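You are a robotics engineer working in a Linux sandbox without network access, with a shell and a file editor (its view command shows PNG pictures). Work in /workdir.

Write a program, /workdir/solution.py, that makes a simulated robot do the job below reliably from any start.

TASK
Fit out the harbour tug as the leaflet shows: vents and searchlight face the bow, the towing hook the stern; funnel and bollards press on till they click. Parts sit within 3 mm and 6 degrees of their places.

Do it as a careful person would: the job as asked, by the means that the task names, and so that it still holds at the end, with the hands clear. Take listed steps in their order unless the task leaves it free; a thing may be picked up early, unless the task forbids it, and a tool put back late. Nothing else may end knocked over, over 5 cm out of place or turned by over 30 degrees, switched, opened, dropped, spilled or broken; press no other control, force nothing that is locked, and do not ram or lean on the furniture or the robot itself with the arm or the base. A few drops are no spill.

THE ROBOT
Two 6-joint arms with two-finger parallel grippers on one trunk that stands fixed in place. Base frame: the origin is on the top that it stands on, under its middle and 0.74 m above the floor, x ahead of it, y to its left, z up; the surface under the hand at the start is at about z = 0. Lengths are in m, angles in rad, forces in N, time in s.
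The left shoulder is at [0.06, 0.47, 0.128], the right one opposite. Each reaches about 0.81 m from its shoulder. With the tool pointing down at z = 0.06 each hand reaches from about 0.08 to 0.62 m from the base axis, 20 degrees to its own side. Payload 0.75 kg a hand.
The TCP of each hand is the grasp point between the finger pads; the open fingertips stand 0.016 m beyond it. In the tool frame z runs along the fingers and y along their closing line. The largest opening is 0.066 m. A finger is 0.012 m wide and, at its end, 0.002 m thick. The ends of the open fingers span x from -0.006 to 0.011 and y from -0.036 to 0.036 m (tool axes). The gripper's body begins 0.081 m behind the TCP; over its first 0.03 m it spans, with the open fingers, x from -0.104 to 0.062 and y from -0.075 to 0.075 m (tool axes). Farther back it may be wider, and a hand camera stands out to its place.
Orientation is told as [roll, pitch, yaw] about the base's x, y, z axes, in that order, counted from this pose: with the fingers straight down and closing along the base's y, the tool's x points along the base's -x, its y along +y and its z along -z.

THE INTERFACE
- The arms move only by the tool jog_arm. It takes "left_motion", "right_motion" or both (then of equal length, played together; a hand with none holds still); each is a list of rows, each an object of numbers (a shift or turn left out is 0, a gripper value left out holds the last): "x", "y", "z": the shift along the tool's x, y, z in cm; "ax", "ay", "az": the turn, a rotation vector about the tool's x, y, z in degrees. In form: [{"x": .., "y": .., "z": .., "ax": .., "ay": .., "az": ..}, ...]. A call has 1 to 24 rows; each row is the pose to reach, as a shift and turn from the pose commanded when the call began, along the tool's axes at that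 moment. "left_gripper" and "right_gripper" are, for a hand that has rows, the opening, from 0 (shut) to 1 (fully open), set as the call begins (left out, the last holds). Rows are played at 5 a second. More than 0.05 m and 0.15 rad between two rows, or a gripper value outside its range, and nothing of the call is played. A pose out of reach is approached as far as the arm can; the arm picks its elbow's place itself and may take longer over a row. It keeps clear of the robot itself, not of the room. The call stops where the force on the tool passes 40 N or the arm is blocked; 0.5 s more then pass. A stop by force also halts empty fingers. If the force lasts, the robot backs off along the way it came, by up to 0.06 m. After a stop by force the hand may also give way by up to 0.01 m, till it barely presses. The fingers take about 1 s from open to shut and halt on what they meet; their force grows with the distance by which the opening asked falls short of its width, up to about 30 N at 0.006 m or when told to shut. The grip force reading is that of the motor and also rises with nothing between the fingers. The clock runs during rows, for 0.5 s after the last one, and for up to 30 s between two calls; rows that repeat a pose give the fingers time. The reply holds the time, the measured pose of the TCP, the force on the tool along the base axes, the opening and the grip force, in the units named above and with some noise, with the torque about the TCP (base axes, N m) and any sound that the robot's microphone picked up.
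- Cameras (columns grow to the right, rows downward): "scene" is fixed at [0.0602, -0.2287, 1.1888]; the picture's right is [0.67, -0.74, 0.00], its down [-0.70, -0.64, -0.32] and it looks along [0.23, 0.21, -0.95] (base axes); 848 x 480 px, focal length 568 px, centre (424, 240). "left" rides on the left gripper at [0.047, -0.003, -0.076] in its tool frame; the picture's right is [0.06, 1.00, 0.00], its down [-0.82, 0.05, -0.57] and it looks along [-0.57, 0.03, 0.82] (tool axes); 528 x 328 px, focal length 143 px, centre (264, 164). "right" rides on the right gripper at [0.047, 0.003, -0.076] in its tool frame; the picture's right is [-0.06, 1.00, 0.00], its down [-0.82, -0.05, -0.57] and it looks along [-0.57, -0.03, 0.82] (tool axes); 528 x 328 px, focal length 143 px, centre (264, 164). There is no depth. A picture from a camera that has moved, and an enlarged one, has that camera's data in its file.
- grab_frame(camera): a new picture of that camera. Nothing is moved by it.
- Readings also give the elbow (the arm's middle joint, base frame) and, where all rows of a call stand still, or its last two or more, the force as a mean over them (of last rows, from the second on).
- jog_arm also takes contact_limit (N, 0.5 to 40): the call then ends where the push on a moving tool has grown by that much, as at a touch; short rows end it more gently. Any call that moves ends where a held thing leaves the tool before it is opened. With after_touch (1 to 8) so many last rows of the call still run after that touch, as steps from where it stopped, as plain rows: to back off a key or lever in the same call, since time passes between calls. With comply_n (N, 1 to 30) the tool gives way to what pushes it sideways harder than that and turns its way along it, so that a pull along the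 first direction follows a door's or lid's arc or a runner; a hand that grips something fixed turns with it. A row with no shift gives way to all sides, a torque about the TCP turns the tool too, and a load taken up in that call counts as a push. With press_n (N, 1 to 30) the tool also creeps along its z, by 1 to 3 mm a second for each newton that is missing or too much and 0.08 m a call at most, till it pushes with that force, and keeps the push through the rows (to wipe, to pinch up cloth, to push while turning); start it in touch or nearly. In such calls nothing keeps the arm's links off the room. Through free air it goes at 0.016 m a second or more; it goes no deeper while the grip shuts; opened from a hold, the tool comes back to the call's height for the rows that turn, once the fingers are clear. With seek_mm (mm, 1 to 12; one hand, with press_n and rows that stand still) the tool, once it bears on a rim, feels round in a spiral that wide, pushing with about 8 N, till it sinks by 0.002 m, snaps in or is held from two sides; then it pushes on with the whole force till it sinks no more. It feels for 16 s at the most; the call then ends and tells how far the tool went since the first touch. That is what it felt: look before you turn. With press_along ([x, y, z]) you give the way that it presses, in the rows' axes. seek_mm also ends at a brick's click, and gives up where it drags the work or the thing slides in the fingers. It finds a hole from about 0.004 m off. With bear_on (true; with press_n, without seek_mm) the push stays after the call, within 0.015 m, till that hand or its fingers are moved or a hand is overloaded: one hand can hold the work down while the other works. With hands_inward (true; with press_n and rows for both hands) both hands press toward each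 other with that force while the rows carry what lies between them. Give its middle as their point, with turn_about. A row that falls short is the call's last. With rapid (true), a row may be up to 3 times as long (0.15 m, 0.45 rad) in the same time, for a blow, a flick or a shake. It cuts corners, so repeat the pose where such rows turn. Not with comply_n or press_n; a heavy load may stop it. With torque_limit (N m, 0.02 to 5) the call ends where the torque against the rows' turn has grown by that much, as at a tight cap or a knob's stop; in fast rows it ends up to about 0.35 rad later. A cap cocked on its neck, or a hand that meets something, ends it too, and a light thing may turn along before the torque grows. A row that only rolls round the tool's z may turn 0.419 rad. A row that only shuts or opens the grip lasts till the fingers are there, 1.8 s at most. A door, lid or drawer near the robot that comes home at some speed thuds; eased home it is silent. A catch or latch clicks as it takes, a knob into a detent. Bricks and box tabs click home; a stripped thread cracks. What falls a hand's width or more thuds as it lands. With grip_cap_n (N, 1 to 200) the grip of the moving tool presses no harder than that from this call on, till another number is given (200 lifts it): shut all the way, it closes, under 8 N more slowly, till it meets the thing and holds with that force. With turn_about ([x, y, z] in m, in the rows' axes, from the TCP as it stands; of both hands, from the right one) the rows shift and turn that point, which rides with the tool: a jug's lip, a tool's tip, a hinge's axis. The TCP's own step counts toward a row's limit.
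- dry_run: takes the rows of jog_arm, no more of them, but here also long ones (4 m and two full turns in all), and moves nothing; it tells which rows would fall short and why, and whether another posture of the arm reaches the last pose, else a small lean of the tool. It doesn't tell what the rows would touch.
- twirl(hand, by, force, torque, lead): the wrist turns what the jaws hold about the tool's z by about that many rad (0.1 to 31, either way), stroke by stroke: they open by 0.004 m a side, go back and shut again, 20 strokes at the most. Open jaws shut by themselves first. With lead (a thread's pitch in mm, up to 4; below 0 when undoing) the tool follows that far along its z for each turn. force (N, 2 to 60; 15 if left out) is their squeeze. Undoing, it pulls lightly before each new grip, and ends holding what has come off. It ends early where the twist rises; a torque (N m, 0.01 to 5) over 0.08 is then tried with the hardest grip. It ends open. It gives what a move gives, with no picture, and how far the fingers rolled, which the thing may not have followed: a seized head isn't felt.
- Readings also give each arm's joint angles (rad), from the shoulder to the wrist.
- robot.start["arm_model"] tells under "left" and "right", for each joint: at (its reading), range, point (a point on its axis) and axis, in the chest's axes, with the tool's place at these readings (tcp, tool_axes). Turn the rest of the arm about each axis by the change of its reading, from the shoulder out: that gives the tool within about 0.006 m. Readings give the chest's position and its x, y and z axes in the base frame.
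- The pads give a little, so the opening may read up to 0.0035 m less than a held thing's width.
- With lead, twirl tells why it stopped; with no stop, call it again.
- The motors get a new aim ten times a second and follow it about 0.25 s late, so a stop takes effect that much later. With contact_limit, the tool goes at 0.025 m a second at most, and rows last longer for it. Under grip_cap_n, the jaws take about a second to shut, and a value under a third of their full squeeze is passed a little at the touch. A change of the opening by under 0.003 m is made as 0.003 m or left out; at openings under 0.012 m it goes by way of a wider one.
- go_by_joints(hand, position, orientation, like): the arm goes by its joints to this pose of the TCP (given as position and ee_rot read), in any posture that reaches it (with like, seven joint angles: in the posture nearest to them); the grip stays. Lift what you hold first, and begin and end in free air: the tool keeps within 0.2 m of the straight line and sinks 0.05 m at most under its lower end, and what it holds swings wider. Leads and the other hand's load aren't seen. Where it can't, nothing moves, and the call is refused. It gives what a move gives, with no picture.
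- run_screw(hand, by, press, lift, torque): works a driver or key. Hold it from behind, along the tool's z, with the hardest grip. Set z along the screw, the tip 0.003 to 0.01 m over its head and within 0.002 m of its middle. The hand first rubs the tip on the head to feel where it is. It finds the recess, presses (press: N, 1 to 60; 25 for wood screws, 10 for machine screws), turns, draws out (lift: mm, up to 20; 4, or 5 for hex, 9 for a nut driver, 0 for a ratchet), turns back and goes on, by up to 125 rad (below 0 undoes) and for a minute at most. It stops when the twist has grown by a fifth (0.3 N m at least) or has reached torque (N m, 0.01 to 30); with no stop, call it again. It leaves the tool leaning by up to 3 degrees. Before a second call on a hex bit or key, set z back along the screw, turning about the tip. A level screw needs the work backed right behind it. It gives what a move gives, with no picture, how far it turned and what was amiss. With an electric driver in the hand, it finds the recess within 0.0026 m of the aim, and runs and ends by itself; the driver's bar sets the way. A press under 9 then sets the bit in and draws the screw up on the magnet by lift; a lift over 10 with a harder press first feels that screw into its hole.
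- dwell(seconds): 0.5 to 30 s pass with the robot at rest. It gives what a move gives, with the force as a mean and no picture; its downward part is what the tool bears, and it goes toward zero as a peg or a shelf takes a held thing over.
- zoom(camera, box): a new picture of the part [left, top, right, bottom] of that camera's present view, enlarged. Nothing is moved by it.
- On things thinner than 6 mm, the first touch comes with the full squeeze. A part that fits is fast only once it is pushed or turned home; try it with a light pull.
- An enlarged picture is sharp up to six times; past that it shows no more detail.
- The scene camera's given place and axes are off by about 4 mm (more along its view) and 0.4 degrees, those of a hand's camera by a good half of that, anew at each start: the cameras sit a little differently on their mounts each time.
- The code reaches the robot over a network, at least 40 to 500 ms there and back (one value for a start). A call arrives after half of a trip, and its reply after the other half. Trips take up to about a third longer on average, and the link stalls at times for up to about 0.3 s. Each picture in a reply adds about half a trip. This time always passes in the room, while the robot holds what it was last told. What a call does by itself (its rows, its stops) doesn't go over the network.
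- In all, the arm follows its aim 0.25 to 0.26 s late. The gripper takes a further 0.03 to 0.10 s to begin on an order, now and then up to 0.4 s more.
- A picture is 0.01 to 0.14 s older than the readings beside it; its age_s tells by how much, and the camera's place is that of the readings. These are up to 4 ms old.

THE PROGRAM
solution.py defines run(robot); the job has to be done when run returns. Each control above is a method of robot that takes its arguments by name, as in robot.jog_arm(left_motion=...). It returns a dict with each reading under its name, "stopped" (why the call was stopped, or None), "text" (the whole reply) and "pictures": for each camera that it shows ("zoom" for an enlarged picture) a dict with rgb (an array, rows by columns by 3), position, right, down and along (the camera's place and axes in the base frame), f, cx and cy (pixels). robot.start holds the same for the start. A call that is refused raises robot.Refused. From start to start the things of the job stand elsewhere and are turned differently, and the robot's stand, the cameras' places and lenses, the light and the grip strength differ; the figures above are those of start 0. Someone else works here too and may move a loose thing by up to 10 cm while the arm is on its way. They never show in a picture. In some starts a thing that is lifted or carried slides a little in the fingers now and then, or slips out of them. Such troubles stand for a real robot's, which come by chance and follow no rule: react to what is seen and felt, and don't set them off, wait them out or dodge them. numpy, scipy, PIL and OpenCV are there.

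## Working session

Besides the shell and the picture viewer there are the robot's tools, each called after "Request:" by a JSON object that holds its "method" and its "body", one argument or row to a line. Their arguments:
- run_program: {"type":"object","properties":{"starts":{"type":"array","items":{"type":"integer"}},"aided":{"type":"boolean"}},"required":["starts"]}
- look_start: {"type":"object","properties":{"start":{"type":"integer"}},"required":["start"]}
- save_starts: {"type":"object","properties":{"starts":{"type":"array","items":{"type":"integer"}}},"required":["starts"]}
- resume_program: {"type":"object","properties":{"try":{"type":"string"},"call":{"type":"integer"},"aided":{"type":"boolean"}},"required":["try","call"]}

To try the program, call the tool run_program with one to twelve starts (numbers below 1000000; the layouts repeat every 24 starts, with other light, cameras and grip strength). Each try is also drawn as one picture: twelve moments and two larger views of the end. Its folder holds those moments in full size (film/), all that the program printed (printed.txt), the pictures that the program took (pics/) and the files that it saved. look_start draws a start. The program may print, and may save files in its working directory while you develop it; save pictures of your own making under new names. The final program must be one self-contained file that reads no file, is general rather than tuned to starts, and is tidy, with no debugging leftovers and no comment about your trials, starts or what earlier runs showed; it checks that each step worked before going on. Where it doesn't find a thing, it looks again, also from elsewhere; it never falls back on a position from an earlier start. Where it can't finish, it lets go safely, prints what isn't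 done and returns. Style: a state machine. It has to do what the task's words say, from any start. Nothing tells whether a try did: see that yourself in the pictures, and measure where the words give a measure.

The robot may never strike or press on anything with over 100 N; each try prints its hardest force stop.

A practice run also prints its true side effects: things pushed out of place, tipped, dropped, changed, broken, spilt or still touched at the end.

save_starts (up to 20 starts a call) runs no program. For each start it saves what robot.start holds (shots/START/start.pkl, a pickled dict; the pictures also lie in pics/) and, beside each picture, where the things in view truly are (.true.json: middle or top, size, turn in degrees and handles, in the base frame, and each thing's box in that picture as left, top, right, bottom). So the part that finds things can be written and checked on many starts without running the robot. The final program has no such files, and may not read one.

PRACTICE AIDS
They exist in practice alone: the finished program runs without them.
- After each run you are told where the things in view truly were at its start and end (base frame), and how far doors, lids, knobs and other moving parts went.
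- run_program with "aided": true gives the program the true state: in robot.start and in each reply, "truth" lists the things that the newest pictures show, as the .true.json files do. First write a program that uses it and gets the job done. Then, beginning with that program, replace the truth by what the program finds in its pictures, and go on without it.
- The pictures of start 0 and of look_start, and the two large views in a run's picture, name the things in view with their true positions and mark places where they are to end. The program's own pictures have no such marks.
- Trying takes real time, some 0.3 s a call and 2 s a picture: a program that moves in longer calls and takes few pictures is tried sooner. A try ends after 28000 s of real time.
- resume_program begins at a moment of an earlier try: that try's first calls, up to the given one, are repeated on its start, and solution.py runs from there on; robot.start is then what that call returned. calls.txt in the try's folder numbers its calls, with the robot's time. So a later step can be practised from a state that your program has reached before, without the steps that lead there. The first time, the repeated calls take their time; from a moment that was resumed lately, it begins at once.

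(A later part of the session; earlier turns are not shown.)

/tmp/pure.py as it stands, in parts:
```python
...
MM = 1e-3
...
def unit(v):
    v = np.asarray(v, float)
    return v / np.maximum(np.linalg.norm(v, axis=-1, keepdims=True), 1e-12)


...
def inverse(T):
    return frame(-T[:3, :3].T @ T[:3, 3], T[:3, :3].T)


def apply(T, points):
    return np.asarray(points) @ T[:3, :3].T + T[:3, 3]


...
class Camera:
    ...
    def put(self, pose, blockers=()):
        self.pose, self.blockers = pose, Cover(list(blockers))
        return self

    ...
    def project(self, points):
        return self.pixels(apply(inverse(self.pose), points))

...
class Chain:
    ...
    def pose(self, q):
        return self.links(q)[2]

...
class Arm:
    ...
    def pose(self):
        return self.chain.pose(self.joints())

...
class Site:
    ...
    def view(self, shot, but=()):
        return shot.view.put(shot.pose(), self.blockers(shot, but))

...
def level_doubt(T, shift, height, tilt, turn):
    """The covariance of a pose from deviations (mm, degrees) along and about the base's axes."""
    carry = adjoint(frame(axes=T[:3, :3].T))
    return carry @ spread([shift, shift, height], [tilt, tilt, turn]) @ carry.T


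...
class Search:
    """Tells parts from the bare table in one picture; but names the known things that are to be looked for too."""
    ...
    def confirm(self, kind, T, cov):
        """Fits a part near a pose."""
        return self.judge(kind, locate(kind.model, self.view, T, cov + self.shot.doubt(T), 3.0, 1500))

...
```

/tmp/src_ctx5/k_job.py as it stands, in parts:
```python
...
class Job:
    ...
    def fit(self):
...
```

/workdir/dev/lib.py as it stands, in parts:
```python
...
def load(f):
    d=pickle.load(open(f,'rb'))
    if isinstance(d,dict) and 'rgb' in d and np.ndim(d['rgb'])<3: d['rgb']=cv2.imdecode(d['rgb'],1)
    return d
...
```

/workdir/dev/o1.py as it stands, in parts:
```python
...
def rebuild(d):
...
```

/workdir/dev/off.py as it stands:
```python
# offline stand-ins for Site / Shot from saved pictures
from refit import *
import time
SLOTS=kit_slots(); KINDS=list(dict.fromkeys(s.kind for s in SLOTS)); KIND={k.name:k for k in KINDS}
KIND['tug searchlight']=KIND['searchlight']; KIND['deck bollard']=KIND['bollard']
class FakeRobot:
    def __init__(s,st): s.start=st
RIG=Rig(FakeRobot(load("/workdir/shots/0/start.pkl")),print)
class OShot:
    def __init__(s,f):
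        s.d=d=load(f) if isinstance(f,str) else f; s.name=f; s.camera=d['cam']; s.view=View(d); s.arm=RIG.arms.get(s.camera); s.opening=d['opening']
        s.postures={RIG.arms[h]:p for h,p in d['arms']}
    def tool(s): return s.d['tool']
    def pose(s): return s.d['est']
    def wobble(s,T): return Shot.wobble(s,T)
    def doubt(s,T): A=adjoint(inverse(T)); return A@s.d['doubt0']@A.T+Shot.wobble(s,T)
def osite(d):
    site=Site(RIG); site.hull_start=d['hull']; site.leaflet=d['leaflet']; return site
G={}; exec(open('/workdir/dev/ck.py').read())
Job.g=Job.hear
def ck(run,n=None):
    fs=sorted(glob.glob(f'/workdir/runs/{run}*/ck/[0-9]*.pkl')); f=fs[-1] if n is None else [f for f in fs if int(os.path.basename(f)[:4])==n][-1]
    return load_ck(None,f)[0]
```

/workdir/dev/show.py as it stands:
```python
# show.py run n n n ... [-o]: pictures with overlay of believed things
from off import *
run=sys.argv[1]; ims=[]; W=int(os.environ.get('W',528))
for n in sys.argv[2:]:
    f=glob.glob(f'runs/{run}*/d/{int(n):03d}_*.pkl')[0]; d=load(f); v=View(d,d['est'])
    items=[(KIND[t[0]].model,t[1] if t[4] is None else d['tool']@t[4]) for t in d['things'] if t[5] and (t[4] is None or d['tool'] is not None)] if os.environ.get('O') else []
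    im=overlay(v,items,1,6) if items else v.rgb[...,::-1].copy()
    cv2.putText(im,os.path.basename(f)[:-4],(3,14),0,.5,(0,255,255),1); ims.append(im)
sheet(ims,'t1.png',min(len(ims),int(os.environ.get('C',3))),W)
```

```bash
cd /workdir && cat src/i_find.py
```

```text
# ---------------------------------------------------------------- finding parts in pictures

WORK_AREA = np.array([[-0.065, -0.56], [0.68, 0.56]])
DECK_POINTS = np.array([[x, y, DECK + 1] for x in range(-180, 180, 6) for y in range(-48, 49, 6)
                        if (abs(y) < 30 if abs(x) > 100 else abs(y) > 33)]) * MM
SURE_VOTES = 8.0


def on_table(points):
    return ((points[..., :2] > WORK_AREA[0]) & (points[..., :2] < WORK_AREA[1])).all(-1)


def level_doubt(T, shift, height, tilt, turn):
    """The covariance of a pose from deviations (mm, degrees) along and about the base's axes."""
    carry = adjoint(frame(axes=T[:3, :3].T))
    return carry @ spread([shift, shift, height], [tilt, tilt, turn]) @ carry.T


def swept(points, shifts):
    """The x, y and z of the points after each of the shifts."""
    return np.float32(points.T.copy())[:, None] + np.float32(shifts.T.copy())[:, :, None]


class Spot:
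    """A place where a picture shows something unknown: a convex outline at the height of a low part."""

    def __init__(self, outline):
        self.outline, self.middle = outline, (outline.min(0) + outline.max(0)) / 2
        self.radius = np.linalg.norm(outline - self.middle, axis=1).max()


class Search:
    """Tells parts from the bare table in one picture; but names the known things that are to be looked for too."""

    level, ground, doubt = 0.0, (0, 0, -0.1), (2, 0.3, 0.3, 6)

    def __init__(self, site, shot, but=()):
        self.site, self.shot, self.but, self.likenesses = site, shot, list(but), {}
        self.refresh()
        tint = np.log((self.view.image + 10) / (self.grey() + 10))
        self.tint = np.stack([tint[..., 0] - tint[..., 1], tint[..., 2] - tint[..., 1], tint.mean(2)])
        self.bare = np.maximum(self.likeness(self.ground), 0.3)

    def grey(self):
        """The table's colour in this picture, or in the camera's last one that showed enough of it."""
        enough = self.free.mean() > 0.1
        if enough or self.shot.camera not in self.site.greys:
            pixels = self.view.image[(self.free > 0) | (not enough)][::7]
            dull = np.ptp(pixels, axis=1) / (pixels.mean(1) + 1)
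            self.site.greys[self.shot.camera] = np.median(pixels[dull <= np.percentile(dull, 55)], 0)
        return self.site.greys[self.shot.camera]

    def shows_ground(self, points):
        free = (np.abs(points[..., :2] - WORK_AREA.mean(0)) < np.ptp(WORK_AREA, axis=0) / 2 + 0.03).all(-1)
        free[free] = ~self.view.blockers.hides(points[free], self.view.pose[:3, 3], 2 * MM)
        return free

    def refresh(self):
        """Works out anew where the picture shows the ground, as far as the known things go."""
        self.view = self.site.view(self.shot, self.but)
        pixels = np.stack(np.meshgrid(*[np.arange(1.5, size, 4) for size in self.view.shape]), -1)
        free = self.shows_ground(self.view.on_level(pixels, self.level))
        self.free = cv2.resize(free.astype(np.uint8), tuple(self.view.shape), interpolation=cv2.INTER_NEAREST)

    def likeness(self, colour):
        if colour not in self.likenesses:
            (red, blue, light), depth = self.tint, float(np.hypot(*colour[:2]))
            share = np.clip((red * colour[0] + blue * colour[1]) / (depth ** 2 + 1e-6), 0.55, 1.2)
            off = ((red - share * colour[0]) ** 2 + (blue - share * colour[1]) ** 2) / (0.06 + 0.1 * depth) ** 2
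            light = np.maximum(light, colour[2]) if colour == COLOURS["black"] else light
            self.likenesses[colour] = np.exp(-0.5 * (off + (light - colour[2]) ** 2 / (0.4 + 0.4 * min(depth, 0.5)) ** 2))
        return self.likenesses[colour]

    def hints(self, names):
        """For each colour, how much more each pixel is like it than like the ground."""
        return np.array([self.likeness(COLOURS[name]) - self.bare for name in names])

    def scale(self, point):
        """Pixels to the metre at a point."""
        return self.view.f / max((point - self.view.pose[:3, 3]) @ self.view.pose[:3, 2], 0.03)

    def spots(self):
        """The places on the table where there are edges or colours that nothing known accounts for."""
        sharp = self.view.edge_field(1).max(0) > 50
        odd = (np.hypot(self.tint[0], self.tint[1]) > 0.25) | (self.tint[2] > 0.35)
        marks = (sharp | odd) * cv2.erode(self.free, np.ones((3, 3)))
        _, labels, stats, _ = cv2.connectedComponentsWithStats(cv2.morphologyEx(marks, cv2.MORPH_CLOSE, np.ones((5, 5))))
        spots = []
        for label in np.nonzero(stats[1:, cv2.CC_STAT_AREA] > 12)[0] + 1:
            pixels = cv2.convexHull(np.argwhere(labels == label)[:, ::-1].astype(np.float32))[:, 0]
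            spot = Spot(self.view.on_level(pixels, 0.012))
            if on_table(spot.middle) and min(cv2.minAreaRect(pixels)[1]) > 4 * MM * self.scale(spot.middle):
                spot.marks = stats[label, cv2.CC_STAT_AREA] / self.scale(spot.middle) ** 2
                spots.append(spot)
        return sorted(spots, key=lambda spot: -spot.marks)

    def spot_of(self, thing):
        corners = thing.corners()
        corners[:, 2] = np.minimum(corners[:, 2], 0.05)
        return Spot(self.view.on_level(self.view.project(corners), 0.012))

    def judge(self, kind, fit):
        """Adds to a fit how well the colours agree, how much of the part shows, and what it explains in all."""
        eye = apply(inverse(fit.pose), self.view.pose[:3, 3])
        points, colours = kind.model.surface(eye)
        points = apply(fit.pose, points)
        seen = self.view.sees(points)
        length = fit.count * 3.0 / self.scale(fit.pose[:3, 3]) / MM
        fit.kind, fit.shown, fit.traced, fit.tinted, fit.score = kind, seen.mean(), (fit.support - 0.3) * length, 0.0, 0.0
        if seen.any():
            names, which = np.unique(colours[seen], return_inverse=True)
            local = apply(inverse(self.view.pose), points[seen]).T
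            fit.tinted = self.view.look_up(np.array([self.likeness(COLOURS[name]) for name in names]), which, local).mean()
            hint = self.view.look_up(self.hints(names), which, local).mean()
            fit.score = (fit.support - 0.35 + 0.6 * hint) * length
        return fit

    def confirm(self, kind, T, cov):
        """Fits a part near a pose."""
        return self.judge(kind, locate(kind.model, self.view, T, cov + self.shot.doubt(T), 3.0, 1500))

    def vote(self, thing, T, cov):
        """Adds how well the picture bears out each facing of a part that stands at about a pose."""
        if len(thing.votes) > 1 and T[2, 2] > 0.95:
            thing.votes += [self.confirm(thing.kind, T @ facing, cov).score for facing in thing.kind.facings]

    def guesses(self, kind, rest, spot):
        """The likeliest poses of a part that lies in a certain way at a spot."""
        view, model, scale = self.view, kind.model, self.scale(spot.middle)
        radius = np.linalg.norm(apply(rest, model.points)[:, :2], axis=1).max()
        step = max(radius / 9, 1.3 / scale, spot.radius / 25, 1.3 * MM)
        span = np.arange(0, spot.radius + 0.6 * radius, step)
        shifts = np.stack(np.meshgrid(*[np.r_[-span[:0:-1], span]] * 2, [0.0]), -1).reshape(-1, 3)
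        centre = view.on_level(view.project(spot.middle), self.level + min(apply(rest, model.centre)[2], 0.025))
        centre[2] = self.level
        period = 2 * np.pi / (kind.turns if abs(rest[2, 2]) > 0.99 else 1)
        names = sorted(set(model.colours) - {""})
        layers = self.hints(names) * self.free
        into_view = inverse(view.pose)
        shifts = shifts @ view.pose[:3, :3]

        def colour_scores(layers, T, shifts, most):
            points, colours = model.surface(apply(inverse(T), view.pose[:3, 3]))
            some = slice(None, None, len(points) // most + 1)
            places = swept(apply(into_view @ T, points[some]), shifts)
            return view.look_up(layers, np.searchsorted(names, colours[some]), places).mean(1)

        inside = cv2.fillConvexPoly(np.zeros_like(self.free), cv2.convexHull(np.int32(view.project(spot.outline))), 1)
        likely = (layers + self.bare) * (inside & self.free)
        rough = np.max([colour_scores(likely, frame(centre, rot_z(yaw)) @ rest, shifts, 25)
                        for yaw in np.arange(0, period, np.pi / 4)], 0)
        if rough.max() < 0.15:
            return []
        shifts = shifts[np.argsort(-rough)[:250]]
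        first = shifts[:30].mean(0)
        centre, shifts = centre + view.pose[:3, :3] @ first, shifts - first
        blur = 2 * int(0.8 * step * scale + 0.5) + 1
        field = (view.edge_field(blur) - 35) * (self.free > 0)
        found = []
        for yaw in np.arange(0, period - 1e-6, period / np.ceil(period / min(1.8 * step / radius, 0.27))):
            T = frame(centre, rot_z(yaw)) @ rest
            trace = view.outline(model, T, max(3.0, radius * scale / 9), blocked=False)
            edges = view.look_up(field, trace.directions(), swept(apply(trace.local, trace.points), shifts))
            scores = edges @ trace.shares() / 100 + 0.6 * colour_scores(layers, T, shifts, 50)
            found.append((scores.max(), yaw, shifted(T, view.pose[:3, :3] @ shifts[scores.argmax()])))
        peaks = [entry for before, entry, after in zip(found[-1:] + found, found, found[1:] + found[:1])
                 if entry[0] >= max(before[0], after[0], 0.05)]
        return [(score, T) for score, _, T in peaks]

    def recognise(self, kinds, spot, any_way=False):
        """The fits of parts at a spot, the best first."""
        fits = []
        for kind in kinds:
            found = [entry for rest in (kind.rests if any_way else kind.usual) for entry in self.guesses(kind, rest, spot)]
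            found.sort(key=lambda entry: -entry[0])
            fits += [self.confirm(kind, T, level_doubt(T, *self.doubt)) for score, T in found[:4] if score > 0.6 * found[0][0]]
        return sorted(fits, key=lambda fit: -fit.score)


class DeckSearch(Search):
    """Looks for parts that lie, maybe tilted, at about a level: on the deck, or on what some steps have fitted."""

    ground, doubt = (0.185, -0.36, 0.0), (2, 5, 8, 8)

    def __init__(self, site, shot, level, steps):
        self.level, self.steps = level, steps
        super().__init__(site, shot)

    def grey(self):
        points = apply(self.site.hull(), DECK_POINTS)
        column, row = np.int32(self.view.project(points[self.view.sees(points, 0.0)]) + 0.5).T
        if len(row) < 15:
            return self.site.greys[self.shot.camera]
        return (np.median(self.view.image[row, column], 0) + 10) / [1.37, 1.137, 0.793] - 10

    def shows_ground(self, points):
        floors = [HULL] + [slot.thing for slot in self.site.fitted() if slot.step < 4 or slot.step in self.steps]
        free = (np.abs(apply(inverse(self.site.hull()), points) - HULL.centre) < HULL.size / 2 + 0.015)[..., :2].all(-1)
        free[free] = ~Cover(self.site.blockers(self.shot, floors)).hides(points[free], self.view.pose[:3, 3], MM)
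        return free

    def spots(self):
        """Squares that cover the level, as far as the picture shows it."""
        square = np.array([[-1, -1, 0], [1, -1, 0], [1, 1, 0], [-1, 1, 0]]) * 0.03
        spots = [Spot(apply(self.site.hull(), square + [x, y, self.level + 0.012]))
                 for x in np.arange(-0.192, 0.22, 0.05) for y in (-0.045, 0.0, 0.045)]
        if self.steps:
            tops = Cover([entry for slot in self.site.fitted() if slot.step in self.steps
                          for entry in slot.kind.model.placed(slot.thing.pose)])
            spots = [spot for spot in spots if tops.distance(spot.middle[None], 1.0) < 0.035]
        return [spot for spot in spots if self.view.frames(spot.middle[None], 20).all()]

    def settled(self, fit):
        """The fit's pose, moved along the line of sight till the part rests on something; None if it can't."""
        model = fit.kind.model
        shifts = np.outer(np.arange(-15, 15, 0.5) * MM, unit(apply(fit.pose, model.centre) - self.view.pose[:3, 3]))
        free = Room(self.site.solids()).for_load(frames(fit.pose[:3, 3] + shifts, fit.pose[:3, :3]), model) > -MM
        return shifted(fit.pose, shifts[free][-1]) if free.any() and not free[-1] else None


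def alike(kind, A, B):
    """Whether two poses of a part are much the same, but for its equal turns."""
    turn = min(gap(A, B @ equal)[1] for equal in kind.equals)
    return turn < 0.5 and np.linalg.norm(apply(A, kind.model.centre) - apply(B, kind.model.centre)) < 0.4 * kind.model.size.max()


def plain(fit):
    return fit.support > 0.55 and fit.tinted > 0.25 and fit.shown > 0.6


def likely(fit):
    return fit.support > 0.5 and fit.tinted > (0.25 if fit.support < 0.75 else 0.12) and fit.score > 20


def borne_out(fit):
    """Whether a fit bears out a part that was known to be there."""
    return likely(fit) or fit.support > 0.62 and fit.traced > 25


def take_stock(site, shot, any_way=False, keep=()):
    """Brings the list of loose parts, but for those to keep, in line with a picture; one that seems gone gets a last look."""
    search, doubted = Search(site, shot), []
    for thing in site.loose():
        if thing not in keep and search.view.frames(thing.skin()).mean() > 0.95:
            search.view = site.view(shot, [thing])
            fit = search.confirm(thing.kind, thing.pose, thing.cov)
            if thing.sure and borne_out(fit):
                if shot.arm and plain(fit):
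                    thing.pose = fit.pose
            elif fit.shown > min(thing.shown, 0.6):
                site.things.remove(thing)
                doubted.append(thing)
    tried = []
    while True:
        search.refresh()
        spots = [search.spot_of(thing) for thing in doubted]
        spots = [spot for spot in search.spots() + spots if search.view.frames(spot.middle[None], 25).all()
                 and all(np.linalg.norm(spot.middle - middle) > 0.006 for middle in tried)]
        if not spots or len(tried) > 12:
            break
        tried.append(spots[0].middle)
        fits = search.recognise(site.wanted(), spots[0], any_way or any(thing.fallen() for thing in doubted))
        fits = [fit for fit in fits if likely(fit) and not site.occupied(fit)]
        if fits and (plain(fits[0]) or fits[0].kind in site.missing()):
            best = fits[0]
            rivals = [fit.score for fit in fits if fit.kind is not best.kind or not alike(best.kind, fit.pose, best.pose)]
            thing = Thing(best.kind, best.pose, level_doubt(best.pose, 2, 0.5, 0.4, 3))
            former = [old for old in doubted if old.kind is best.kind and np.linalg.norm(old.middle() - thing.middle()) < 0.04]
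            doubted = [old for old in doubted if old not in former]
            thing.shown, thing.eyes = best.shown, sum((old.eyes for old in former), [])
            thing.sure = bool(shot.arm) and plain(best) and max(rivals, default=0) < 0.86 * best.score
            thing.votes[0] = SURE_VOTES * thing.sure
            unmoved = [old for old in former if old.sure and np.linalg.norm(old.middle() - thing.middle()) < 4 * MM]
            site.add(unmoved[0] if unmoved and not thing.sure else thing)
    for old in doubted:
        if (old.sure or not old.eyes) and old.kind in site.missing() and not site.occupied(old):
            old.sure, old.shown, old.eyes = False, 0.5, []
            site.things.append(old)


def take_stock_aboard(site, shot):
    """Lists the missing parts that a picture shows lying on the hull, its hatches or its wheelhouse."""
    fits = []
    for level, steps in ((DECK * MM - 0.004, ()), (0.103, (3,)), (0.147, (7, 8))):
        search = DeckSearch(site, shot, level, steps)
        fits += [(fit, search) for spot in search.spots() for fit in search.recognise(site.missing(), spot, True) if plain(fit)]
    for fit, search in sorted(fits, key=lambda found: -found[0].score):
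        pose = search.settled(fit) if likely(fit) and fit.kind in site.missing() and not site.occupied(fit) else None
        if pose is not None:
            thing = Thing(fit.kind, pose, level_doubt(pose, 2, 1.5, 4, 4))
            thing.sure = True
            site.add(thing)


def look_again(site, shot, thing):
    """Corrects the pose of a part, and of those beside it, by a close picture; tells whether it may still be there."""
    search, kind = Search(site, shot, [thing]), thing.kind
    best = search.confirm(kind, thing.pose, thing.cov)
    if not thing.aboard():
        for fit in search.recognise([kind], search.spot_of(thing), thing.fallen()):
            if fit.score > (1.05 if alike(kind, fit.pose, thing.pose) else 1.2) * best.score and not site.occupied(fit, [thing]):
                best = fit
    if not borne_out(best) or thing.aboard() and best.support < 0.58:
        return best.shown < 0.45
    thing.votes *= alike(kind, best.pose, thing.pose)
    thing.pose = min(best.pose @ kind.equals, key=lambda pose: gap(pose, thing.pose)[1])
    search.vote(thing, thing.pose, thing.cov)
    if thing.votes.argmax():
        thing.face_as_seen()
        thing.pose = search.confirm(kind, thing.pose, thing.cov).pose
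    take_stock(site, shot, keep=[thing])
    return True


def scan(site, camera, any_way=False):
    """Looks over the table with one camera, and more closely at whatever is unknown or unsure."""
    rig = site.rig
    wide = Search(site, rig.shoot(camera))
    eye, framed = wide.view.pose[:3, 3], []
    clear = wide.view.sees(site.unseen, 0.012, 20) & (np.linalg.norm(site.unseen - eye, axis=1) < wide.view.f / 380)
    site.unseen = site.unseen[~clear]
    spots = [spot for spot in wide.spots() if site.missing() and wide.scale(spot.middle) > 300]
    if camera in rig.arms:
        spots += [wide.spot_of(thing) for thing in site.loose() if not thing.sure and unit(eye - thing.middle())[2] > 0.8
                  and site.view(wide.shot, [thing]).sees(thing.skin()).mean() > 0.5]
    for spot in spots:
        if not any(view.frames(spot.outline, 25).all() for view in framed):
            shot = rig.shoot(camera, np.r_[spot.outline, spot.outline + 0.015 * UP], 0.025, 6.0)
            take_stock(site, shot, any_way)
            framed.append(shot.sight())


def table_points(site):
    """Points all over the bare table, a little above it."""
    steps = [np.arange(low + 0.02, high - 0.04, 0.02) for low, high in WORK_AREA.T]
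    grid = np.stack(np.meshgrid(*steps, [0.01]), -1).reshape(-1, 3)
    if site.leaflet is not None:
        local = apply(inverse(site.leaflet), grid)
        grid = grid[(local[:, 0] < 0) | (np.abs(local[:, 1]) > 0.21)]
    return grid[Cover(site.solids()).distance(grid, 0.02) > 0.008]


def deck_stations(site, point, reach):
    """Points round each of the stretches of the deck that lie within reach of a point, the nearest first."""
    corners = np.array([[x, y, z] for x in (-0.07, 0, 0.07) for y in (-0.06, 0, 0.06) for z in (0.085, 0.11)])
    stations = [apply(site.hull(), corners + [x, 0, 0]) for x in (-0.155, -0.05, 0.055, 0.16)]
    distances = [np.linalg.norm((points.mean(0) - point)[:2]) for points in stations]
    return [stations[k] for k in np.argsort(distances) if distances[k] < reach]


def look_at(site, points, distance, but=(), earlier=(), slant=0.0):
    """Takes a hand's camera to a good view of the points, at about a slant and unlike earlier ones; tells the arm."""
    middle, cover = (points.min(0) + points.max(0)) / 2, Cover(site.solids(but))
    ways = [rot_z(turn + lean) @ rot_y(lean) @ UP for lean in (0.1, 0.35, 0.6, 0.85) for turn in np.arange(6) * np.pi / 3]
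    merits = [(~cover.hides(points, middle + distance * way)).mean() - 0.3 * (1 + 4 * slant) * (np.arccos(way[2]) - slant) ** 2
              - 0.5 * sum(unit(eye - middle) @ way > 0.93 for eye in earlier) for way in ways]
    for k in np.argsort(merits)[::-1]:
        choices = [(effort(arm.joints(), posture) + 8 * np.linalg.norm(middle - arm.chain.base[:3, 3]), arm, posture)
                   for arm in site.rig.arms.values() if not arm.load
                   for posture in viewpoints(site, arm, middle + distance * ways[k], middle)[:1]]
        for _, arm, posture in sorted(choices, key=lambda choice: choice[0]):
            if route(site, arm, posture, FULL_OPENING) is not None:
                travel(site, arm, posture, FULL_OPENING)
                return arm
    return None
```

```bash
cd /workdir && cat dev/o1.py && cat dev/log.py dev/rE.py && sed -n 1,218p src/d_things.py | grep -n "def searchlight" -A18 && cat runs/030_start1007/events.txt
```

```text
# evidence for quarter turns in recorded pictures
from off import *
from multiprocessing import Pool
import types
NAMES=('searchlight','mast','towing post','cowl vent','engine casing','deckhouse','wheelhouse','wheelhouse roof','anchor winch','radio receiver','ballast weight')
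def rebuild(d):
    site=osite(d); cur=None
    for name,pose,cov,slot,grip,me in d['things']:
        t=Thing({s.kind.name:s.kind for s in site.slots}[name],pose,cov); site.things.append(t)
        if slot is not None: t.slot=site.slots[slot]; t.slot.thing=t
        if grip is not None: t.grip=grip; t.holder=RIG.arms[d['cam']] if d['cam'] in RIG.arms else True
        if me: cur=t
    for a in RIG.arms.values(): a.load=None
    if cur is not None and cur.holder and d['cam'] in RIG.arms: RIG.arms[d['cam']].load=cur
    return site,cur
def one(run):
    out=[]; fs=sorted(glob.glob(run+'/d/*.pkl')); greys={}
    for f in fs:
        st=f.split('_')[-1][:-4]
        if st not in ("approach","verify"): continue
        d=load(f); me=[t for t in d['things'] if t[5]]
        if not me or me[0][0] not in NAMES[:int(os.environ.get('N',4))]: continue
        site,t=rebuild(d); site.greys=greys; sh=OShot(d); kind=t.kind
        T=sh.tool()@t.grip if st=='align' else d['seat'] if st=='verify' else t.pose
        at=sh.view.put(sh.pose()).project(apply(T,kind.model.centre))
        if np.abs(at-sh.view.shape/2).max()>60 or sh.view.f<(300 if st!='approach' else 150): continue
        s=Search(site,sh,[t])
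        cov=in_tool(t.grip,(2,.6,2),(2,4,2)) if st=='align' else level_doubt(T,1,.5,1,2)+sh.wobble(T) if st=='verify' else t.cov+sh.doubt(T)
        fits=[]
        for k in range(4//kind.turns):
            Q=frame(axes=rot_z(k*np.pi/2)); A=adjoint(inverse(Q))
            fits.append(s.confirm(kind,T@Q,level_doubt(T,1,.5,1,2)) if st=="verify" else s.judge(kind,locate(kind.model,s.view,T@Q,A@cov@A.T,3.0,1500)))
        out.append((os.path.basename(run),os.path.basename(f)[:3],st,kind.name,[(f.score,f.support,f.tinted,f.shown,f.traced) for f in fits]))
    return out
if __name__=='__main__':
    runs=sorted(sum((glob.glob(f'/workdir/runs/{r}*') for r in sys.argv[1:]),[]))
    res=sum(Pool(2).map(one,runs,1),[]); pickle.dump(res,open('/tmp/o1.pkl','wb'))
    for name in NAMES:
        for st in ('approach','align','verify'):
            rows=[r for r in res if r[3]==name and r[2]==st]
            if rows:
                m=np.array([r[4][0][0]-max(x[0] for x in r[4][1:]) for r in rows]); s0=np.array([r[4][0][0] for r in rows])
                print(name,st,len(rows),'score',np.median(s0).round(),'margin pct',np.percentile(m,[0,5,15,50,90]).round(),'neg:',[(r[0][2:3]+'/'+r[0][9:],r[1],round(x)) for r,x in zip(rows,m) if x<0][:24])


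# ---- development logging
import pickle,os,time,traceback
exec(open('/workdir/dev/ck.py').read())
np.set_printoptions(precision=1,suppress=True,linewidth=200)
LOGF=open('log.txt','w'); T0=time.time(); G={}; MOVES=[]; EVENTS=[]
def log(*a): print(f"{G['rig'].reading['time'] if 'rig' in G else 0:6.1f}",*a,file=LOGF,flush=True)
def event(*a): EVENTS.append(f"{G['rig'].reading['time']:.0f}s "+' '.join(map(str,a))); log('EVENT',*a)
def tw(A,B): return to_twist(inverse(A)@B)*np.r_[[1e3]*3,[1/DEG]*3]
def btw(A,B): return np.r_[(B[:3,3]-A[:3,3])*1e3,Rotation.from_matrix(B[:3,:3]@A[:3,:3].T).as_rotvec()/DEG]
def wrapf(name,after,holder=None):
    f=getattr(holder,name) if holder else globals()[name]
    def g(*a,**k):
        r=f(*a,**k); after(r,*a,**k); return r
    setattr(holder,name,g) if holder else globals().__setitem__(name,g)
def _shot(r,s,rig,camera,picture):
    G['n']=n=s.n=G.get('n',0)+1; site=G['site']; job=G['job']
    os.makedirs('d',exist_ok=True); d=dict(picture); d['rgb']=cv2.imencode('.jpg',picture['rgb'],[cv2.IMWRITE_JPEG_QUALITY,97])[1]
    d.update(cam=camera,est=s.pose(),tool=s.tool() if s.arm else None,opening=s.opening if s.arm else None,hull=site.hull() if site.hull_start is not None else None,leaflet=site.leaflet,
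      arms=[(a.side,p) for a,p in s.postures.items()],doubt0=s.reach(np.eye(4))@rig.errors.cov@s.reach(np.eye(4)).T,state=G.get('state'),slot=site.slots.index(job.slot) if job.slot else None,seat=job.seat,
      things=[(t.kind.name,t.pose,t.cov,site.slots.index(t.slot) if t.slot else None,t.grip if t.holder else None,t is job.thing) for t in site.things])
    pickle.dump(d,open(f"d/{n:03d}_{G.get('state')}.pkl",'wb'))
wrapf('__init__',_shot,Shot)
def _call(r,s,control,**k):
    G['calls']=G.get('calls',0)+1
    if r.get('stopped'): log('   STOP',control,r['stopped'])
    for l in r.get('text','').split('\n'):
        if l.startswith('heard') or l and not l.startswith(('time','left','right','chest','stop')) and control not in('zoom','grab_frame'):
            log('   TEXT',l)
            if 'thud' in l: event('thud in',G.get('state'),G['job'].thing.kind.name if G['job'].thing else '')
wrapf('call',_call,Rig)
_follow=Arm.follow
def follow(s,path,pace=.04,push=None,*a,**k):
    q0,a0=s.told_joints(),s.motors.solve(s.aim)[0]; r=_follow(s,path,pace,push,*a,**k); P=np.atleast_2d(path)
    MOVES.append(dict(side=s.side,t=s.rig.reading['time'],q0=q0,a0=a0,path=P-s.rig.errors.of_joints(s,P),q=s.told_joints(),aim=s.motors.solve(s.aim)[0],push=push,pace=pace,stopped=r,state=G.get('state'),load=bool(s.load),force=s.rig.reading[s.side+'_force']))
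    if G.get('state') in VERBOSE: log('      move',btw(s.chain.pose(P[-1]),s.pose()),f"push {-push[2]:.0f}" if push is not None else '',s.rig.reading[s.side+'_force'] if push is not None else '')
    return r
Arm.follow=follow; VERBOSE=('pick','insert','set_down','press','shove')
def fs(f): return 'None' if f is None else f'sup{f.support:.2f} n{f.count} tint{f.tinted:.2f} sh{f.shown:.2f} s{f.score:.0f}'
def _confirm(f,s,kind,T,cov):
    if G.get('voting'): return
    if G.get('state') in ('verify','align','press') or G.get('state')=='approach' and T is G['job'].thing.pose: log(f'   #{s.shot.n} confirm',kind.name,fs(f),btw(T,f.pose))
wrapf('confirm',_confirm,Search)
_vote=Search.vote
def vote(s,thing,T,cov):
    G['voting']=1; _vote(s,thing,T,cov); G['voting']=0
    if thing.votes.argmax(): event(f'   #{s.shot.n} FACING',thing.kind.name,(thing.votes-thing.votes[0]).round())
Search.vote=vote
_sg=study_grip
def study_grip(site,arm):
    g=arm.load.grip; f=_sg(site,arm); log(f"   #{G['n']} grip",fs(f),tw(PAD,arm.load.grip@inverse(g)@PAD),'w',round(arm.opening()*1e3,1))
    if f is None: event('grip not seen',arm.load.kind.name,G['n'])
    return f
_lh=Site.learn_from_hull
def lh(s,shot):
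    A=inverse(shot.pose())@s.hull(); r=_lh(s,shot)
    if r is None: log(f'   #{shot.n} hull not fitted')
    elif shot.arm:
        p=frame(shot.tool()[:3,3]); log(f'   #{shot.n} hull surprise',btw(p,r@inverse(shot.pose()@A)@p),'rest',btw(p,r@inverse(s.hull())@p))
    return r
Site.learn_from_hull=lh
wrapf('grasp',lambda r,access,thing,width:(log if r else event)('   grasp',r,thing.kind.name,f'w {access.arm.opening()*1e3:.1f} of {width*1e3:.1f}'))
wrapf('bear_down',lambda r,arm,target,force,*a,**k:log(f'   bear {force} left {r*1e3:.1f}',*(['at',btw(G['job'].seat,arm.pose()@arm.load.grip)] if arm.load else [])))
wrapf('add',lambda r,s,t:log(f"   #{G['n']} found",t.kind.name,(t.middle()*1e3).round(),f'up{t.pose[2,2]:.1f} sh{t.shown:.2f}',t.sure),Site)
wrapf('try_seat',lambda r,site,arm,slot,seat,hunch,force:log('   TRY',arm.load.kind.name,r,G['job'].pecks,btw(seat,arm.pose()@arm.load.grip),f'rise {rise_over(seat,arm.pose()@arm.load.grip,arm.load.model)*1e3:.1f} lean {np.arccos(min(-arm.pose()[2,2],1))/DEG:.0f}'))
wrapf('press_home',lambda r,arm,slot,most:(log if slot.clicked else event)('   click',slot.clicked,slot.kind.name,f'F {arm.pushes_down():.0f}'))
wrapf('hear',lambda r,s,snapped:(log if snapped else event)('   HEAR',snapped,G.get('state')),Job)
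wrapf('study_ground',lambda r,site,arm,slot:log('   ground',btw(site.place_of(slot),r)))
wrapf('study_seated',lambda r,site,shot,thing,seat:(log if r.seated else event)(f'   #{shot.n} seated',r.seated,thing.kind.name,fs(r),btw(seat,r.pose),'v',(thing.votes-thing.votes[0]).round()[1:]))
def acc(m,a): return f"{np.arccos(min(-a.tool[2,2],1))/DEG:.0f}d o{(a.opening-m.width)*1000:.0f} c{a.cost:.1f}{' side' if len(a.loaded)>1 else ''}" if a else '-'
def step(job,state):
    G['state']=state.__name__; m=job.move
    if state.__name__ in CHECK: save_ck(job,state.__name__,f"ck/{G.get('calls',0):04d}_{state.__name__}.pkl")
    log(state.__name__,f"@{G.get('calls',0)}",*([job.thing.kind.name,m.arm.side,f"w{m.width*1e3:.0f} [{acc(m,m.take)} sk{gap(m.take.tool@m.take.grip,m.thing.pose)[1]/DEG:.0f}|{acc(m,m.leave)}]",'seat' if m.target and m.target.seated else 'stage',(job.thing.middle()*1e3).round()] if state.__name__=='approach' else []))
    if state.__name__ in ('look_about','give_up','shove','mend','feel','find_dropped'): event(state.__name__,job.thing.kind.name if job.thing else '')
    return state()
def finish(job):
    pickle.dump(MOVES,open('moves.pkl','wb')); open('events.txt','w').write('\n'.join(EVENTS)+'\n'); print('fitted',sum(bool(s.thing) for s in job.site.slots),'time',job.rig.reading['time'],'real',round(time.time()-T0),'cpu',round(time.process_time()))
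def begin(robot):
    if robot.start['time']>0.5:
        job,G['first'],G['calls']=load_ck(robot,open('/workdir/dev/resume.txt').read().strip())
    else:
        job=Job(robot); G['first']='wake'; os.makedirs('ck',exist_ok=True); pickle.dump(dict(robot.start),open('ck/start.pkl','wb'))
    G.update(job=job,rig=job.rig,site=job.site); return job
CHECK=('choose','align','survey','recover','look_about','verify','search_deck')
_tp=take_up_play
def take_up_play(arm,home):
    a=btw(home,arm.pose()@arm.load.grip); _tp(arm,home); log('   PLAY',arm.load.kind.name,a[:3],btw(home,arm.pose()@arm.load.grip)[:3])
def run(robot):
    job=begin(robot); state=getattr(job,G['first']); n=0
    try:
        while state and n<700 and not os.path.exists('/workdir/dev/STOP'):
            n+=1
            try: state=step(job,state)
            except Trouble as t: event('TROUBLE',G['state'],job.thing.kind.name if job.thing else '',t); state=job.recover
    except Exception: log(traceback.format_exc()); print(traceback.format_exc()[-300:])
    finish(job)
125:def searchlight(foot=12.2, height=12, diameter=14.95, drum=15, axle=18.5, lens=13.3):
126-    ends = [(-drum / 2, diameter - 2), (1 - drum / 2, diameter), (drum / 2 - 1, diameter), (drum / 2, diameter - 2)]
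127-    return Model([block(foot, foot, 0, height, "brass", 0.6), turned(ends, "brass", place=along_x(axle), crease=0.3),
128-                  turned([(drum / 2 - 1, lens), (drum / 2 + 0.5, lens)], "white", place=along_x(axle))])
129-
130-
131-def mast(foot=18, height=17, thick=7.5, thin=5.5, yard=99, yard_length=44, spar=3.5, ball=7.7, top=131.5):
132-    round_off = [(top + ball / 2 * (np.sin(a) - 1), ball * np.cos(a)) for a in np.linspace(-1.3, 1.3, 5)]
133-    return Model([block(foot, foot, 0, height, "white", 1),
134-                  turned([(height, thick), (top - 0.8 * ball, thin)], "pine", sides=12, crease=0),
135-                  turned([(-yard_length / 2, spar), (yard_length / 2, spar)], "pine", place=along_y(yard), sides=12, crease=0),
136-                  turned(round_off, "brass", sides=12, crease=0)])
137-
138-
139-def anchor_winch(length=22, width=32, height=11, rounding=1, axle=19.3, cheek=18.5, outer=14, inner=11, drum=12):
140-    return Model([block(length, width, 0, height, "fir", rounding),
141-                  turned([(-inner, drum), (inner, drum)], "rope", place=along_y(axle))]
142-                 + [turned([(side * inner, cheek), (side * outer, cheek)], "fir", place=along_y(axle), crease=0.3)
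143-                    for side in (1, -1)])
1216s    #354 FACING searchlight [   0. -180.   27. -182.]
1216s    #354 seated False searchlight sup0.61 n233 tint0.67 sh0.94 s69 [ 1.8  0.9 -2.3 -1.7 -2.3  0.7] v [-180.   27. -182.]
1218s    #357 FACING searchlight [   0. -213.   43. -243.]
1218s    #357 seated False searchlight sup0.54 n258 tint0.76 sh0.99 s69 [-0.   0.7 -0.8 -0.2  0.1  2.1] v [-213.   43. -243.]
1226s    #360 FACING searchlight [   0. -246.   87. -272.]
1226s    #360 seated False searchlight sup0.60 n224 tint0.61 sh0.98 s62 [ 0.   0.7 -0.1  0.1 -0.1  1. ] v [-246.   87. -272.]
1226s mend searchlight
```

```bash
cd /workdir && grep -n "searchlight" runs/030_start1007/log.txt | cut -c1-200 | head -40; time N=1 python3 dev/o1.py 030 029 028 2>&1 | cut -c1-900
```

```text
16:  40.9    #17 found searchlight [ 228. -140.   13.] up1.0 sh1.00 False
48:  72.3    #57 found searchlight [ 229. -147.   13.] up1.0 sh1.00 False
56:  95.7    #83 found searchlight [ 228. -141.   13.] up1.0 sh1.00 False
67: 112.4    #97 found searchlight [ 229. -141.   13.] up1.0 sh1.00 True
1214:1123.2 approach @959 searchlight left w15 [30d o14 c1.8 sk0|30d o14 c0.9] seat [ 229. -141.   13.]
1215:1132.5    #315 confirm searchlight sup0.73 n185 tint0.64 sh1.00 s95 [-1.   0.2 -0.   0.2 -0.1 -0.4]
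1220:1139.6    grasp True searchlight w 13.6 of 15.0
1234:1148.2    TRY searchlight True 1 [-1.1  0.4  0.4  1.2  0.1 -0.2] rise 0.6 lean 27
1238:1150.4    PLAY searchlight [-1.7  1.7 -0.2] [ 0.3  0.2 -0.1]
1246:1155.8    #322 seated True searchlight sup0.66 n262 tint0.64 sh1.00 s77 [-0.1  0.9 -0.6  0.2 -0.1  0.8] v [-143.   -6. -132.]
1344:1215.8 EVENT    #354 FACING searchlight [   0. -180.   27. -182.]
1345:1215.8 EVENT    #354 seated False searchlight sup0.61 n233 tint0.67 sh0.94 s69 [ 1.8  0.9 -2.3 -1.7 -2.3  0.7] v [-180.   27. -182.]
1349:1218.5 EVENT    #357 FACING searchlight [   0. -213.   43. -243.]
1350:1218.5 EVENT    #357 seated False searchlight sup0.54 n258 tint0.76 sh0.99 s69 [-0.   0.7 -0.8 -0.2  0.1  2.1] v [-213.   43. -243.]
1354:1225.8 EVENT    #360 FACING searchlight [   0. -246.   87. -272.]
1355:1225.8 EVENT    #360 seated False searchlight sup0.60 n224 tint0.61 sh0.98 s62 [ 0.   0.7 -0.1  0.1 -0.1  1. ] v [-246.   87. -272.]
1357:1225.8 EVENT mend searchlight
1366:1233.0 approach @1059 searchlight left w15 [9d o14 c0.2 sk0|8d o14 c0.1] stage [369.  41. 162.]
1367:1237.6    #364 confirm searchlight sup0.78 n159 tint0.57 sh0.93 s82 [-0.5 -0.6  0.7  2.4  2.   0.9]
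1372:1244.6    grasp True searchlight w 13.6 of 15.0
1392:1259.3 approach @1080 searchlight left w15 [15d o14 c0.3 sk0|15d o14 c0.3] seat [190.  40.  13.]
1393:1266.6    #370 confirm searchlight sup0.75 n172 tint0.86 sh1.00 s111 [ 1.3  0.3 -1.1 -0.  -0.  -0.2]
1398:1273.7    grasp True searchlight w 13.6 of 15.0
1410:1282.5    TRY searchlight False 1 [ 0.3 -0.2 12.1 -0.5 -0.3  0.7] rise 12.2 lean 16
1421:1288.2    TRY searchlight True 2 [-0.3  0.1 -0.7  0.4  0.1 -0.1] rise -0.7 lean 15
1422:1288.2    PLAY searchlight [-0.1  0.7 -0.8] [-0.1  0.7 -0.8]
1428:1292.1    #378 seated True searchlight sup0.67 n251 tint0.86 sh0.97 s93 [ 0.2 -0.8 -0.7  0.1  0.1  0. ] v [-562. -174. -523.]
1494:1318.8    #404 seated True searchlight sup0.67 n211 tint0.85 sh0.99 s85 [ 0.2 -0.7 -0.6  0.2 -0.   0.2] v [-620. -209. -577.]
searchlight approach 60 score 81.0 margin pct [-61. -17.  -3.  10.  25.] neg: [('8/49', '246', -4), ('8/49', '289', -3), ('8/49', '295', -16), ('8/49', '523', -61), ('8/49', '997', -2), ('8/55', '328', -5), ('8/55', '329', -12), ('8/55', '556', -18), ('8/55', '813', -20), ('8/55', '814', -2), ('8/71', '305', -9), ('9/62', '254', -17)]
searchlight verify 190 score 79.0 margin pct [-44. -15.  -2.  10.  27.] neg: [('8/49', '252', -12), ('8/49', '253', -15), ('8/49', '255', -29), ('8/49', '256', -32), ('8/49', '258', -21), ('8/49', '259', -7), ('8/49', '281', -12), ('8/49', '282', -15), ('8/49', '285', -12), ('8/55', '315', -12), ('8/55', '317', -15), ('8/55', '318', -21), ('8/55', '320', -22), ('8/55', '321', -25), ('8/55', '864', -5), ('8/55', '865', -4), ('8/55', '893', -2), ('8/55', '895', -1), ('8/55', '898', -2), ('8/55', '899', -9), ('8/55', '903', 0), ('8/55', '907', -7), ('8/55', '910', -2), ('8/55', '954', -2)]
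real	0m53.543s
user	1m44.746s
sys	0m0.693s
```

```bash
cd /workdir && cat > /tmp/q.py <<'E'
import pickle,numpy as np
res=pickle.load(open('/tmp/o1.pkl','rb'))
from collections import defaultdict
d=defaultdict(list)
for r in res:
    if r[0] in('028_start49','028_start55'): continue
    d[r[0]].append(f"{r[2][0]}{r[1]}:{r[4][0][0]-max(x[0] for x in r[4][1:]):.0f}")
for k,v in d.items(): print(k,*v)
E
python3 /tmp/q.py; C=3 W=500 python3 dev/show.py 030_start1007 97 315 322 354 360 370
```

```text
028_start48 a241:25 v248:24 v249:21 v286:21
028_start50 a219:4 v225:9 v226:8 v258:21
028_start52 a243:17 v249:8 v250:9 v282:36
028_start58 a240:6 v249:11 v250:15 v283:34
028_start59 a242:15 v248:7 v249:12 v281:13
028_start66 a315:4 v321:23 v322:23 v356:38
028_start69 a237:23 v243:24 v244:24 v296:28
028_start70 a278:37 v287:30 v288:30 v320:32
028_start71 a302:6 a305:-9 v311:10 v312:10 v351:33
028_start81 a267:1 v273:5 v274:9 v308:28
029_start39 a230:19 v236:16 v237:11 v269:17
029_start40 a259:7 v265:18 v266:22 v299:2
029_start41 a243:9 v249:5 v250:9 v282:13
029_start53 a241:9 v247:4 v248:1 v280:13
029_start56 a234:28 v240:24 v241:24 v273:14
029_start60 a282:29 v288:31 v289:38 v351:23
029_start61 a305:8 v311:2 v312:9 v344:12
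029_start62 a254:-17 a255:7 v261:8 v262:12 v299:4
029_start72 a229:18 v237:23 v238:25 v270:12
029_start73 a265:20 v272:27 v273:26 v305:12
029_start79 a226:7 v234:4 v235:6 v267:8
029_start93 a241:20 v248:16 v249:19 v284:15
030_start1002 a293:19 v300:17 v301:16 v333:24
030_start1003 a280:19 v287:15 v288:16 v320:5
030_start1004 a287:14 v296:11 v297:27 v329:40
030_start1006 a270:35 v277:26 v278:24 v310:31
030_start1007 a315:5 v322:-5 v354:-14 v356:-11 v357:-18 v359:-44 v360:-40 a364:17 a370:29 v377:34 v378:39 v404:33
030_start1010 a255:7 v262:19 v263:21 v293:11
030_start1011 a235:24 v255:22 v256:28 v288:16
030_start1012 a226:16 v232:13 v233:9 v265:38
030_start1014 a222:14 v231:23 v232:23 v264:13
030_start1017 a258:26 v264:25 v265:24 v297:16
030_start1018 a237:11 v243:2 v244:6 v276:14
030_start1019 a252:10 v259:8 v291:16
```

View /workdir/t1.png

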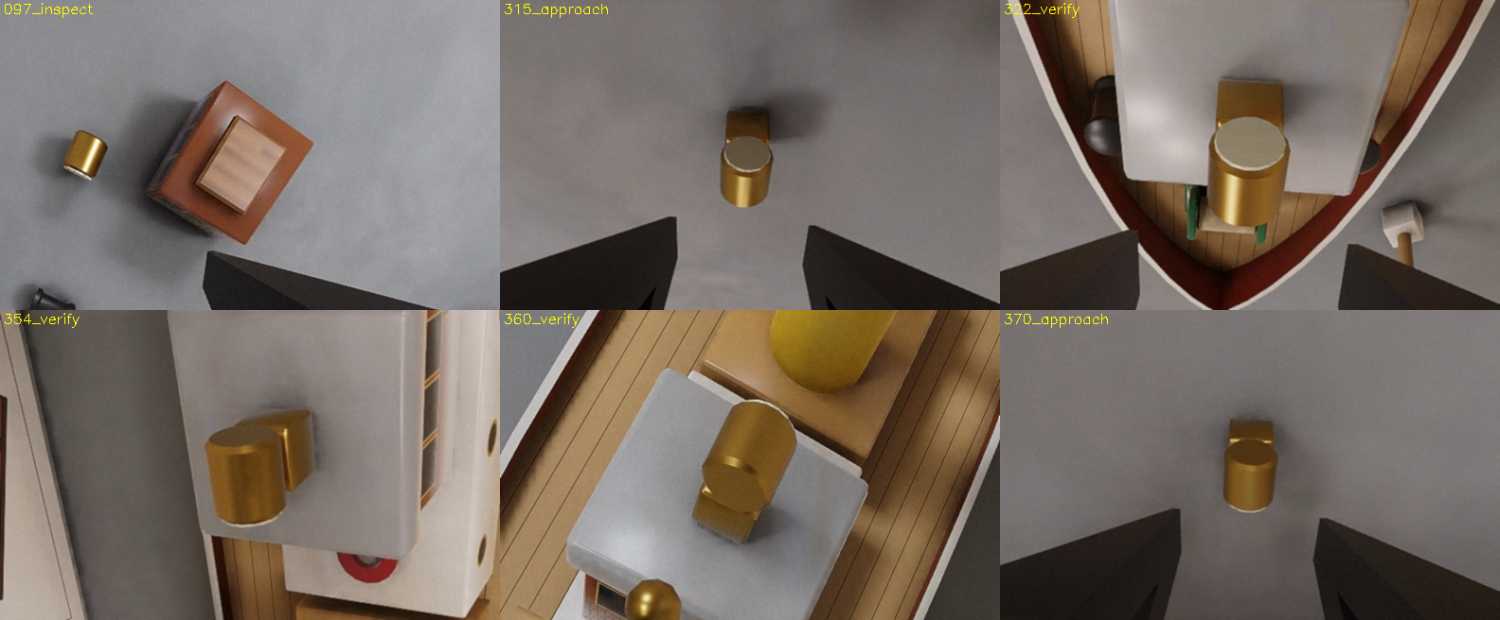

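```bash
cd /workdir && cat > dev/o2.py <<'E'
# tint of the lamp's ends in verify pictures
from o1 import *
def one(run):
    out=[]; fs=sorted(glob.glob(run+'/d/*.pkl')); greys={}
    for f in fs:
        st=f.split('_')[-1][:-4]
        if st not in ("approach","verify"): continue
        d=load(f); me=[t for t in d['things'] if t[5]]
        if not me or me[0][0]!='searchlight': continue
        site,t=rebuild(d); site.greys=greys; sh=OShot(d); kind=t.kind
        T=d['seat'] if st=='verify' else t.pose
        at=sh.view.put(sh.pose()).project(apply(T,kind.model.centre))
        if np.abs(at-sh.view.shape/2).max()>60 or sh.view.f<(300 if st!='approach' else 150): continue
        s=Search(site,sh,[t]); fit=s.confirm(kind,T,level_doubt(T,1,.5,1,2))
        eye=apply(inverse(fit.pose),s.view.pose[:3,3]); side=np.sign(eye[0]); c=abs(unit(eye-[0,0,.0185])[0])
        P=np.array([[side*7.8,y,18.5+z] for y in range(-4,5) for z in range(-4,5) if y*y+z*z<17])*MM
        px=np.int32(s.view.project(apply(fit.pose,P))+.5)
        out.append((os.path.basename(run)[2:].replace('_start','/'),os.path.basename(f)[:3],st[0],side,c,np.median(s.tint[:,px[:,1],px[:,0]],1)))
    return out
if __name__=='__main__':
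    runs=sorted(sum((glob.glob(f'/workdir/runs/{r}*') for r in sys.argv[1:]),[]))
    res=sum(Pool(2).map(one,runs,1),[])
    np.set_printoptions(precision=2,suppress=True)
    for side in (1,-1):
        rows=[r for r in res if r[3]==side and r[4]>.25]
        A=np.array([r[5] for r in rows]); print(side,len(rows),len([r for r in res if r[3]==side])); print(np.percentile(A,[0,5,25,50,75,95,100],axis=0).T)
    for r in res:
        if '1007' in r[0] or r[0]=='9/62': print(r)
E
python3 dev/o2.py 030 029 027
```

```text
1 62 83
[[ 0.01  0.01  0.03  0.03  0.04  0.19  0.31]
 [-0.79 -0.36 -0.13 -0.12 -0.11 -0.08 -0.07]
 [-0.63 -0.53  0.11  0.21  0.26  0.32  0.6 ]]
-1 68 97
[[ 0.04  0.16  0.19  0.22  0.35  0.37  0.46]
 [-0.86 -0.79 -0.75 -0.44 -0.29 -0.24 -0.1 ]
 [-0.92 -0.88 -0.81 -0.7  -0.53 -0.41  0.21]]
('9/62', '254', 'a', np.float64(1.0), np.float64(0.3467641110937878), array([ 0.21, -0.42, -0.62], dtype=float32))
('9/62', '255', 'a', np.float64(-1.0), np.float64(0.32888714805775715), array([ 0.2 , -0.39, -0.6 ], dtype=float32))
('9/62', '261', 'v', np.float64(-1.0), np.float64(0.3484888686247354), array([ 0.23, -0.45, -0.65], dtype=float32))
('9/62', '262', 'v', np.float64(-1.0), np.float64(0.34925285239788917), array([ 0.22, -0.45, -0.66], dtype=float32))
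('9/62', '299', 'v', np.float64(-1.0), np.float64(0.26708761775185325), array([ 0.2 , -0.25, -0.84], dtype=float32))
('0/1007', '315', 'a', np.float64(-1.0), np.float64(0.7421775940514451), array([ 0.11, -0.22, -0.37], dtype=float32))
('0/1007', '322', 'v', np.float64(-1.0), np.float64(0.7284000565137325), array([ 0.04, -0.17, -0.01], dtype=float32))
('0/1007', '354', 'v', np.float64(1.0), np.float64(0.3323165810578486), array([ 0.19, -0.37, -0.3 ], dtype=float32))
('0/1007', '356', 'v', np.float64(-1.0), np.float64(0.27163776770656967), array([ 0.04, -0.1 ,  0.21], dtype=float32))
('0/1007', '357', 'v', np.float64(-1.0), np.float64(0.23827946152106844), array([ 0.04, -0.1 ,  0.21], dtype=float32))
('0/1007', '359', 'v', np.float64(1.0), np.float64(0.5849575042777178), array([ 0.31, -0.79, -0.63], dtype=float32))
('0/1007', '360', 'v', np.float64(1.0), np.float64(0.5818725989930049), array([ 0.31, -0.78, -0.63], dtype=float32))
('0/1007', '364', 'a', np.float64(1.0), np.float64(0.460062700288355), array([ 0.04, -0.14,  0.04], dtype=float32))
('0/1007', '370', 'a', np.float64(-1.0), np.float64(0.5890972290502736), array([ 0.31, -0.71, -0.86], dtype=float32))
('0/1007', '377', 'v', np.float64(-1.0), np.float64(0.5544510233564401), array([ 0.31, -0.75, -0.71], dtype=float32))
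('0/1007', '378', 'v', np.float64(-1.0), np.float64(0.5574099068104839), array([ 0.32, -0.75, -0.67], dtype=float32))
('0/1007', '404', 'v', np.float64(-1.0), np.float64(0.573052808651923), array([ 0.33, -0.78, -0.74], dtype=float32))
```

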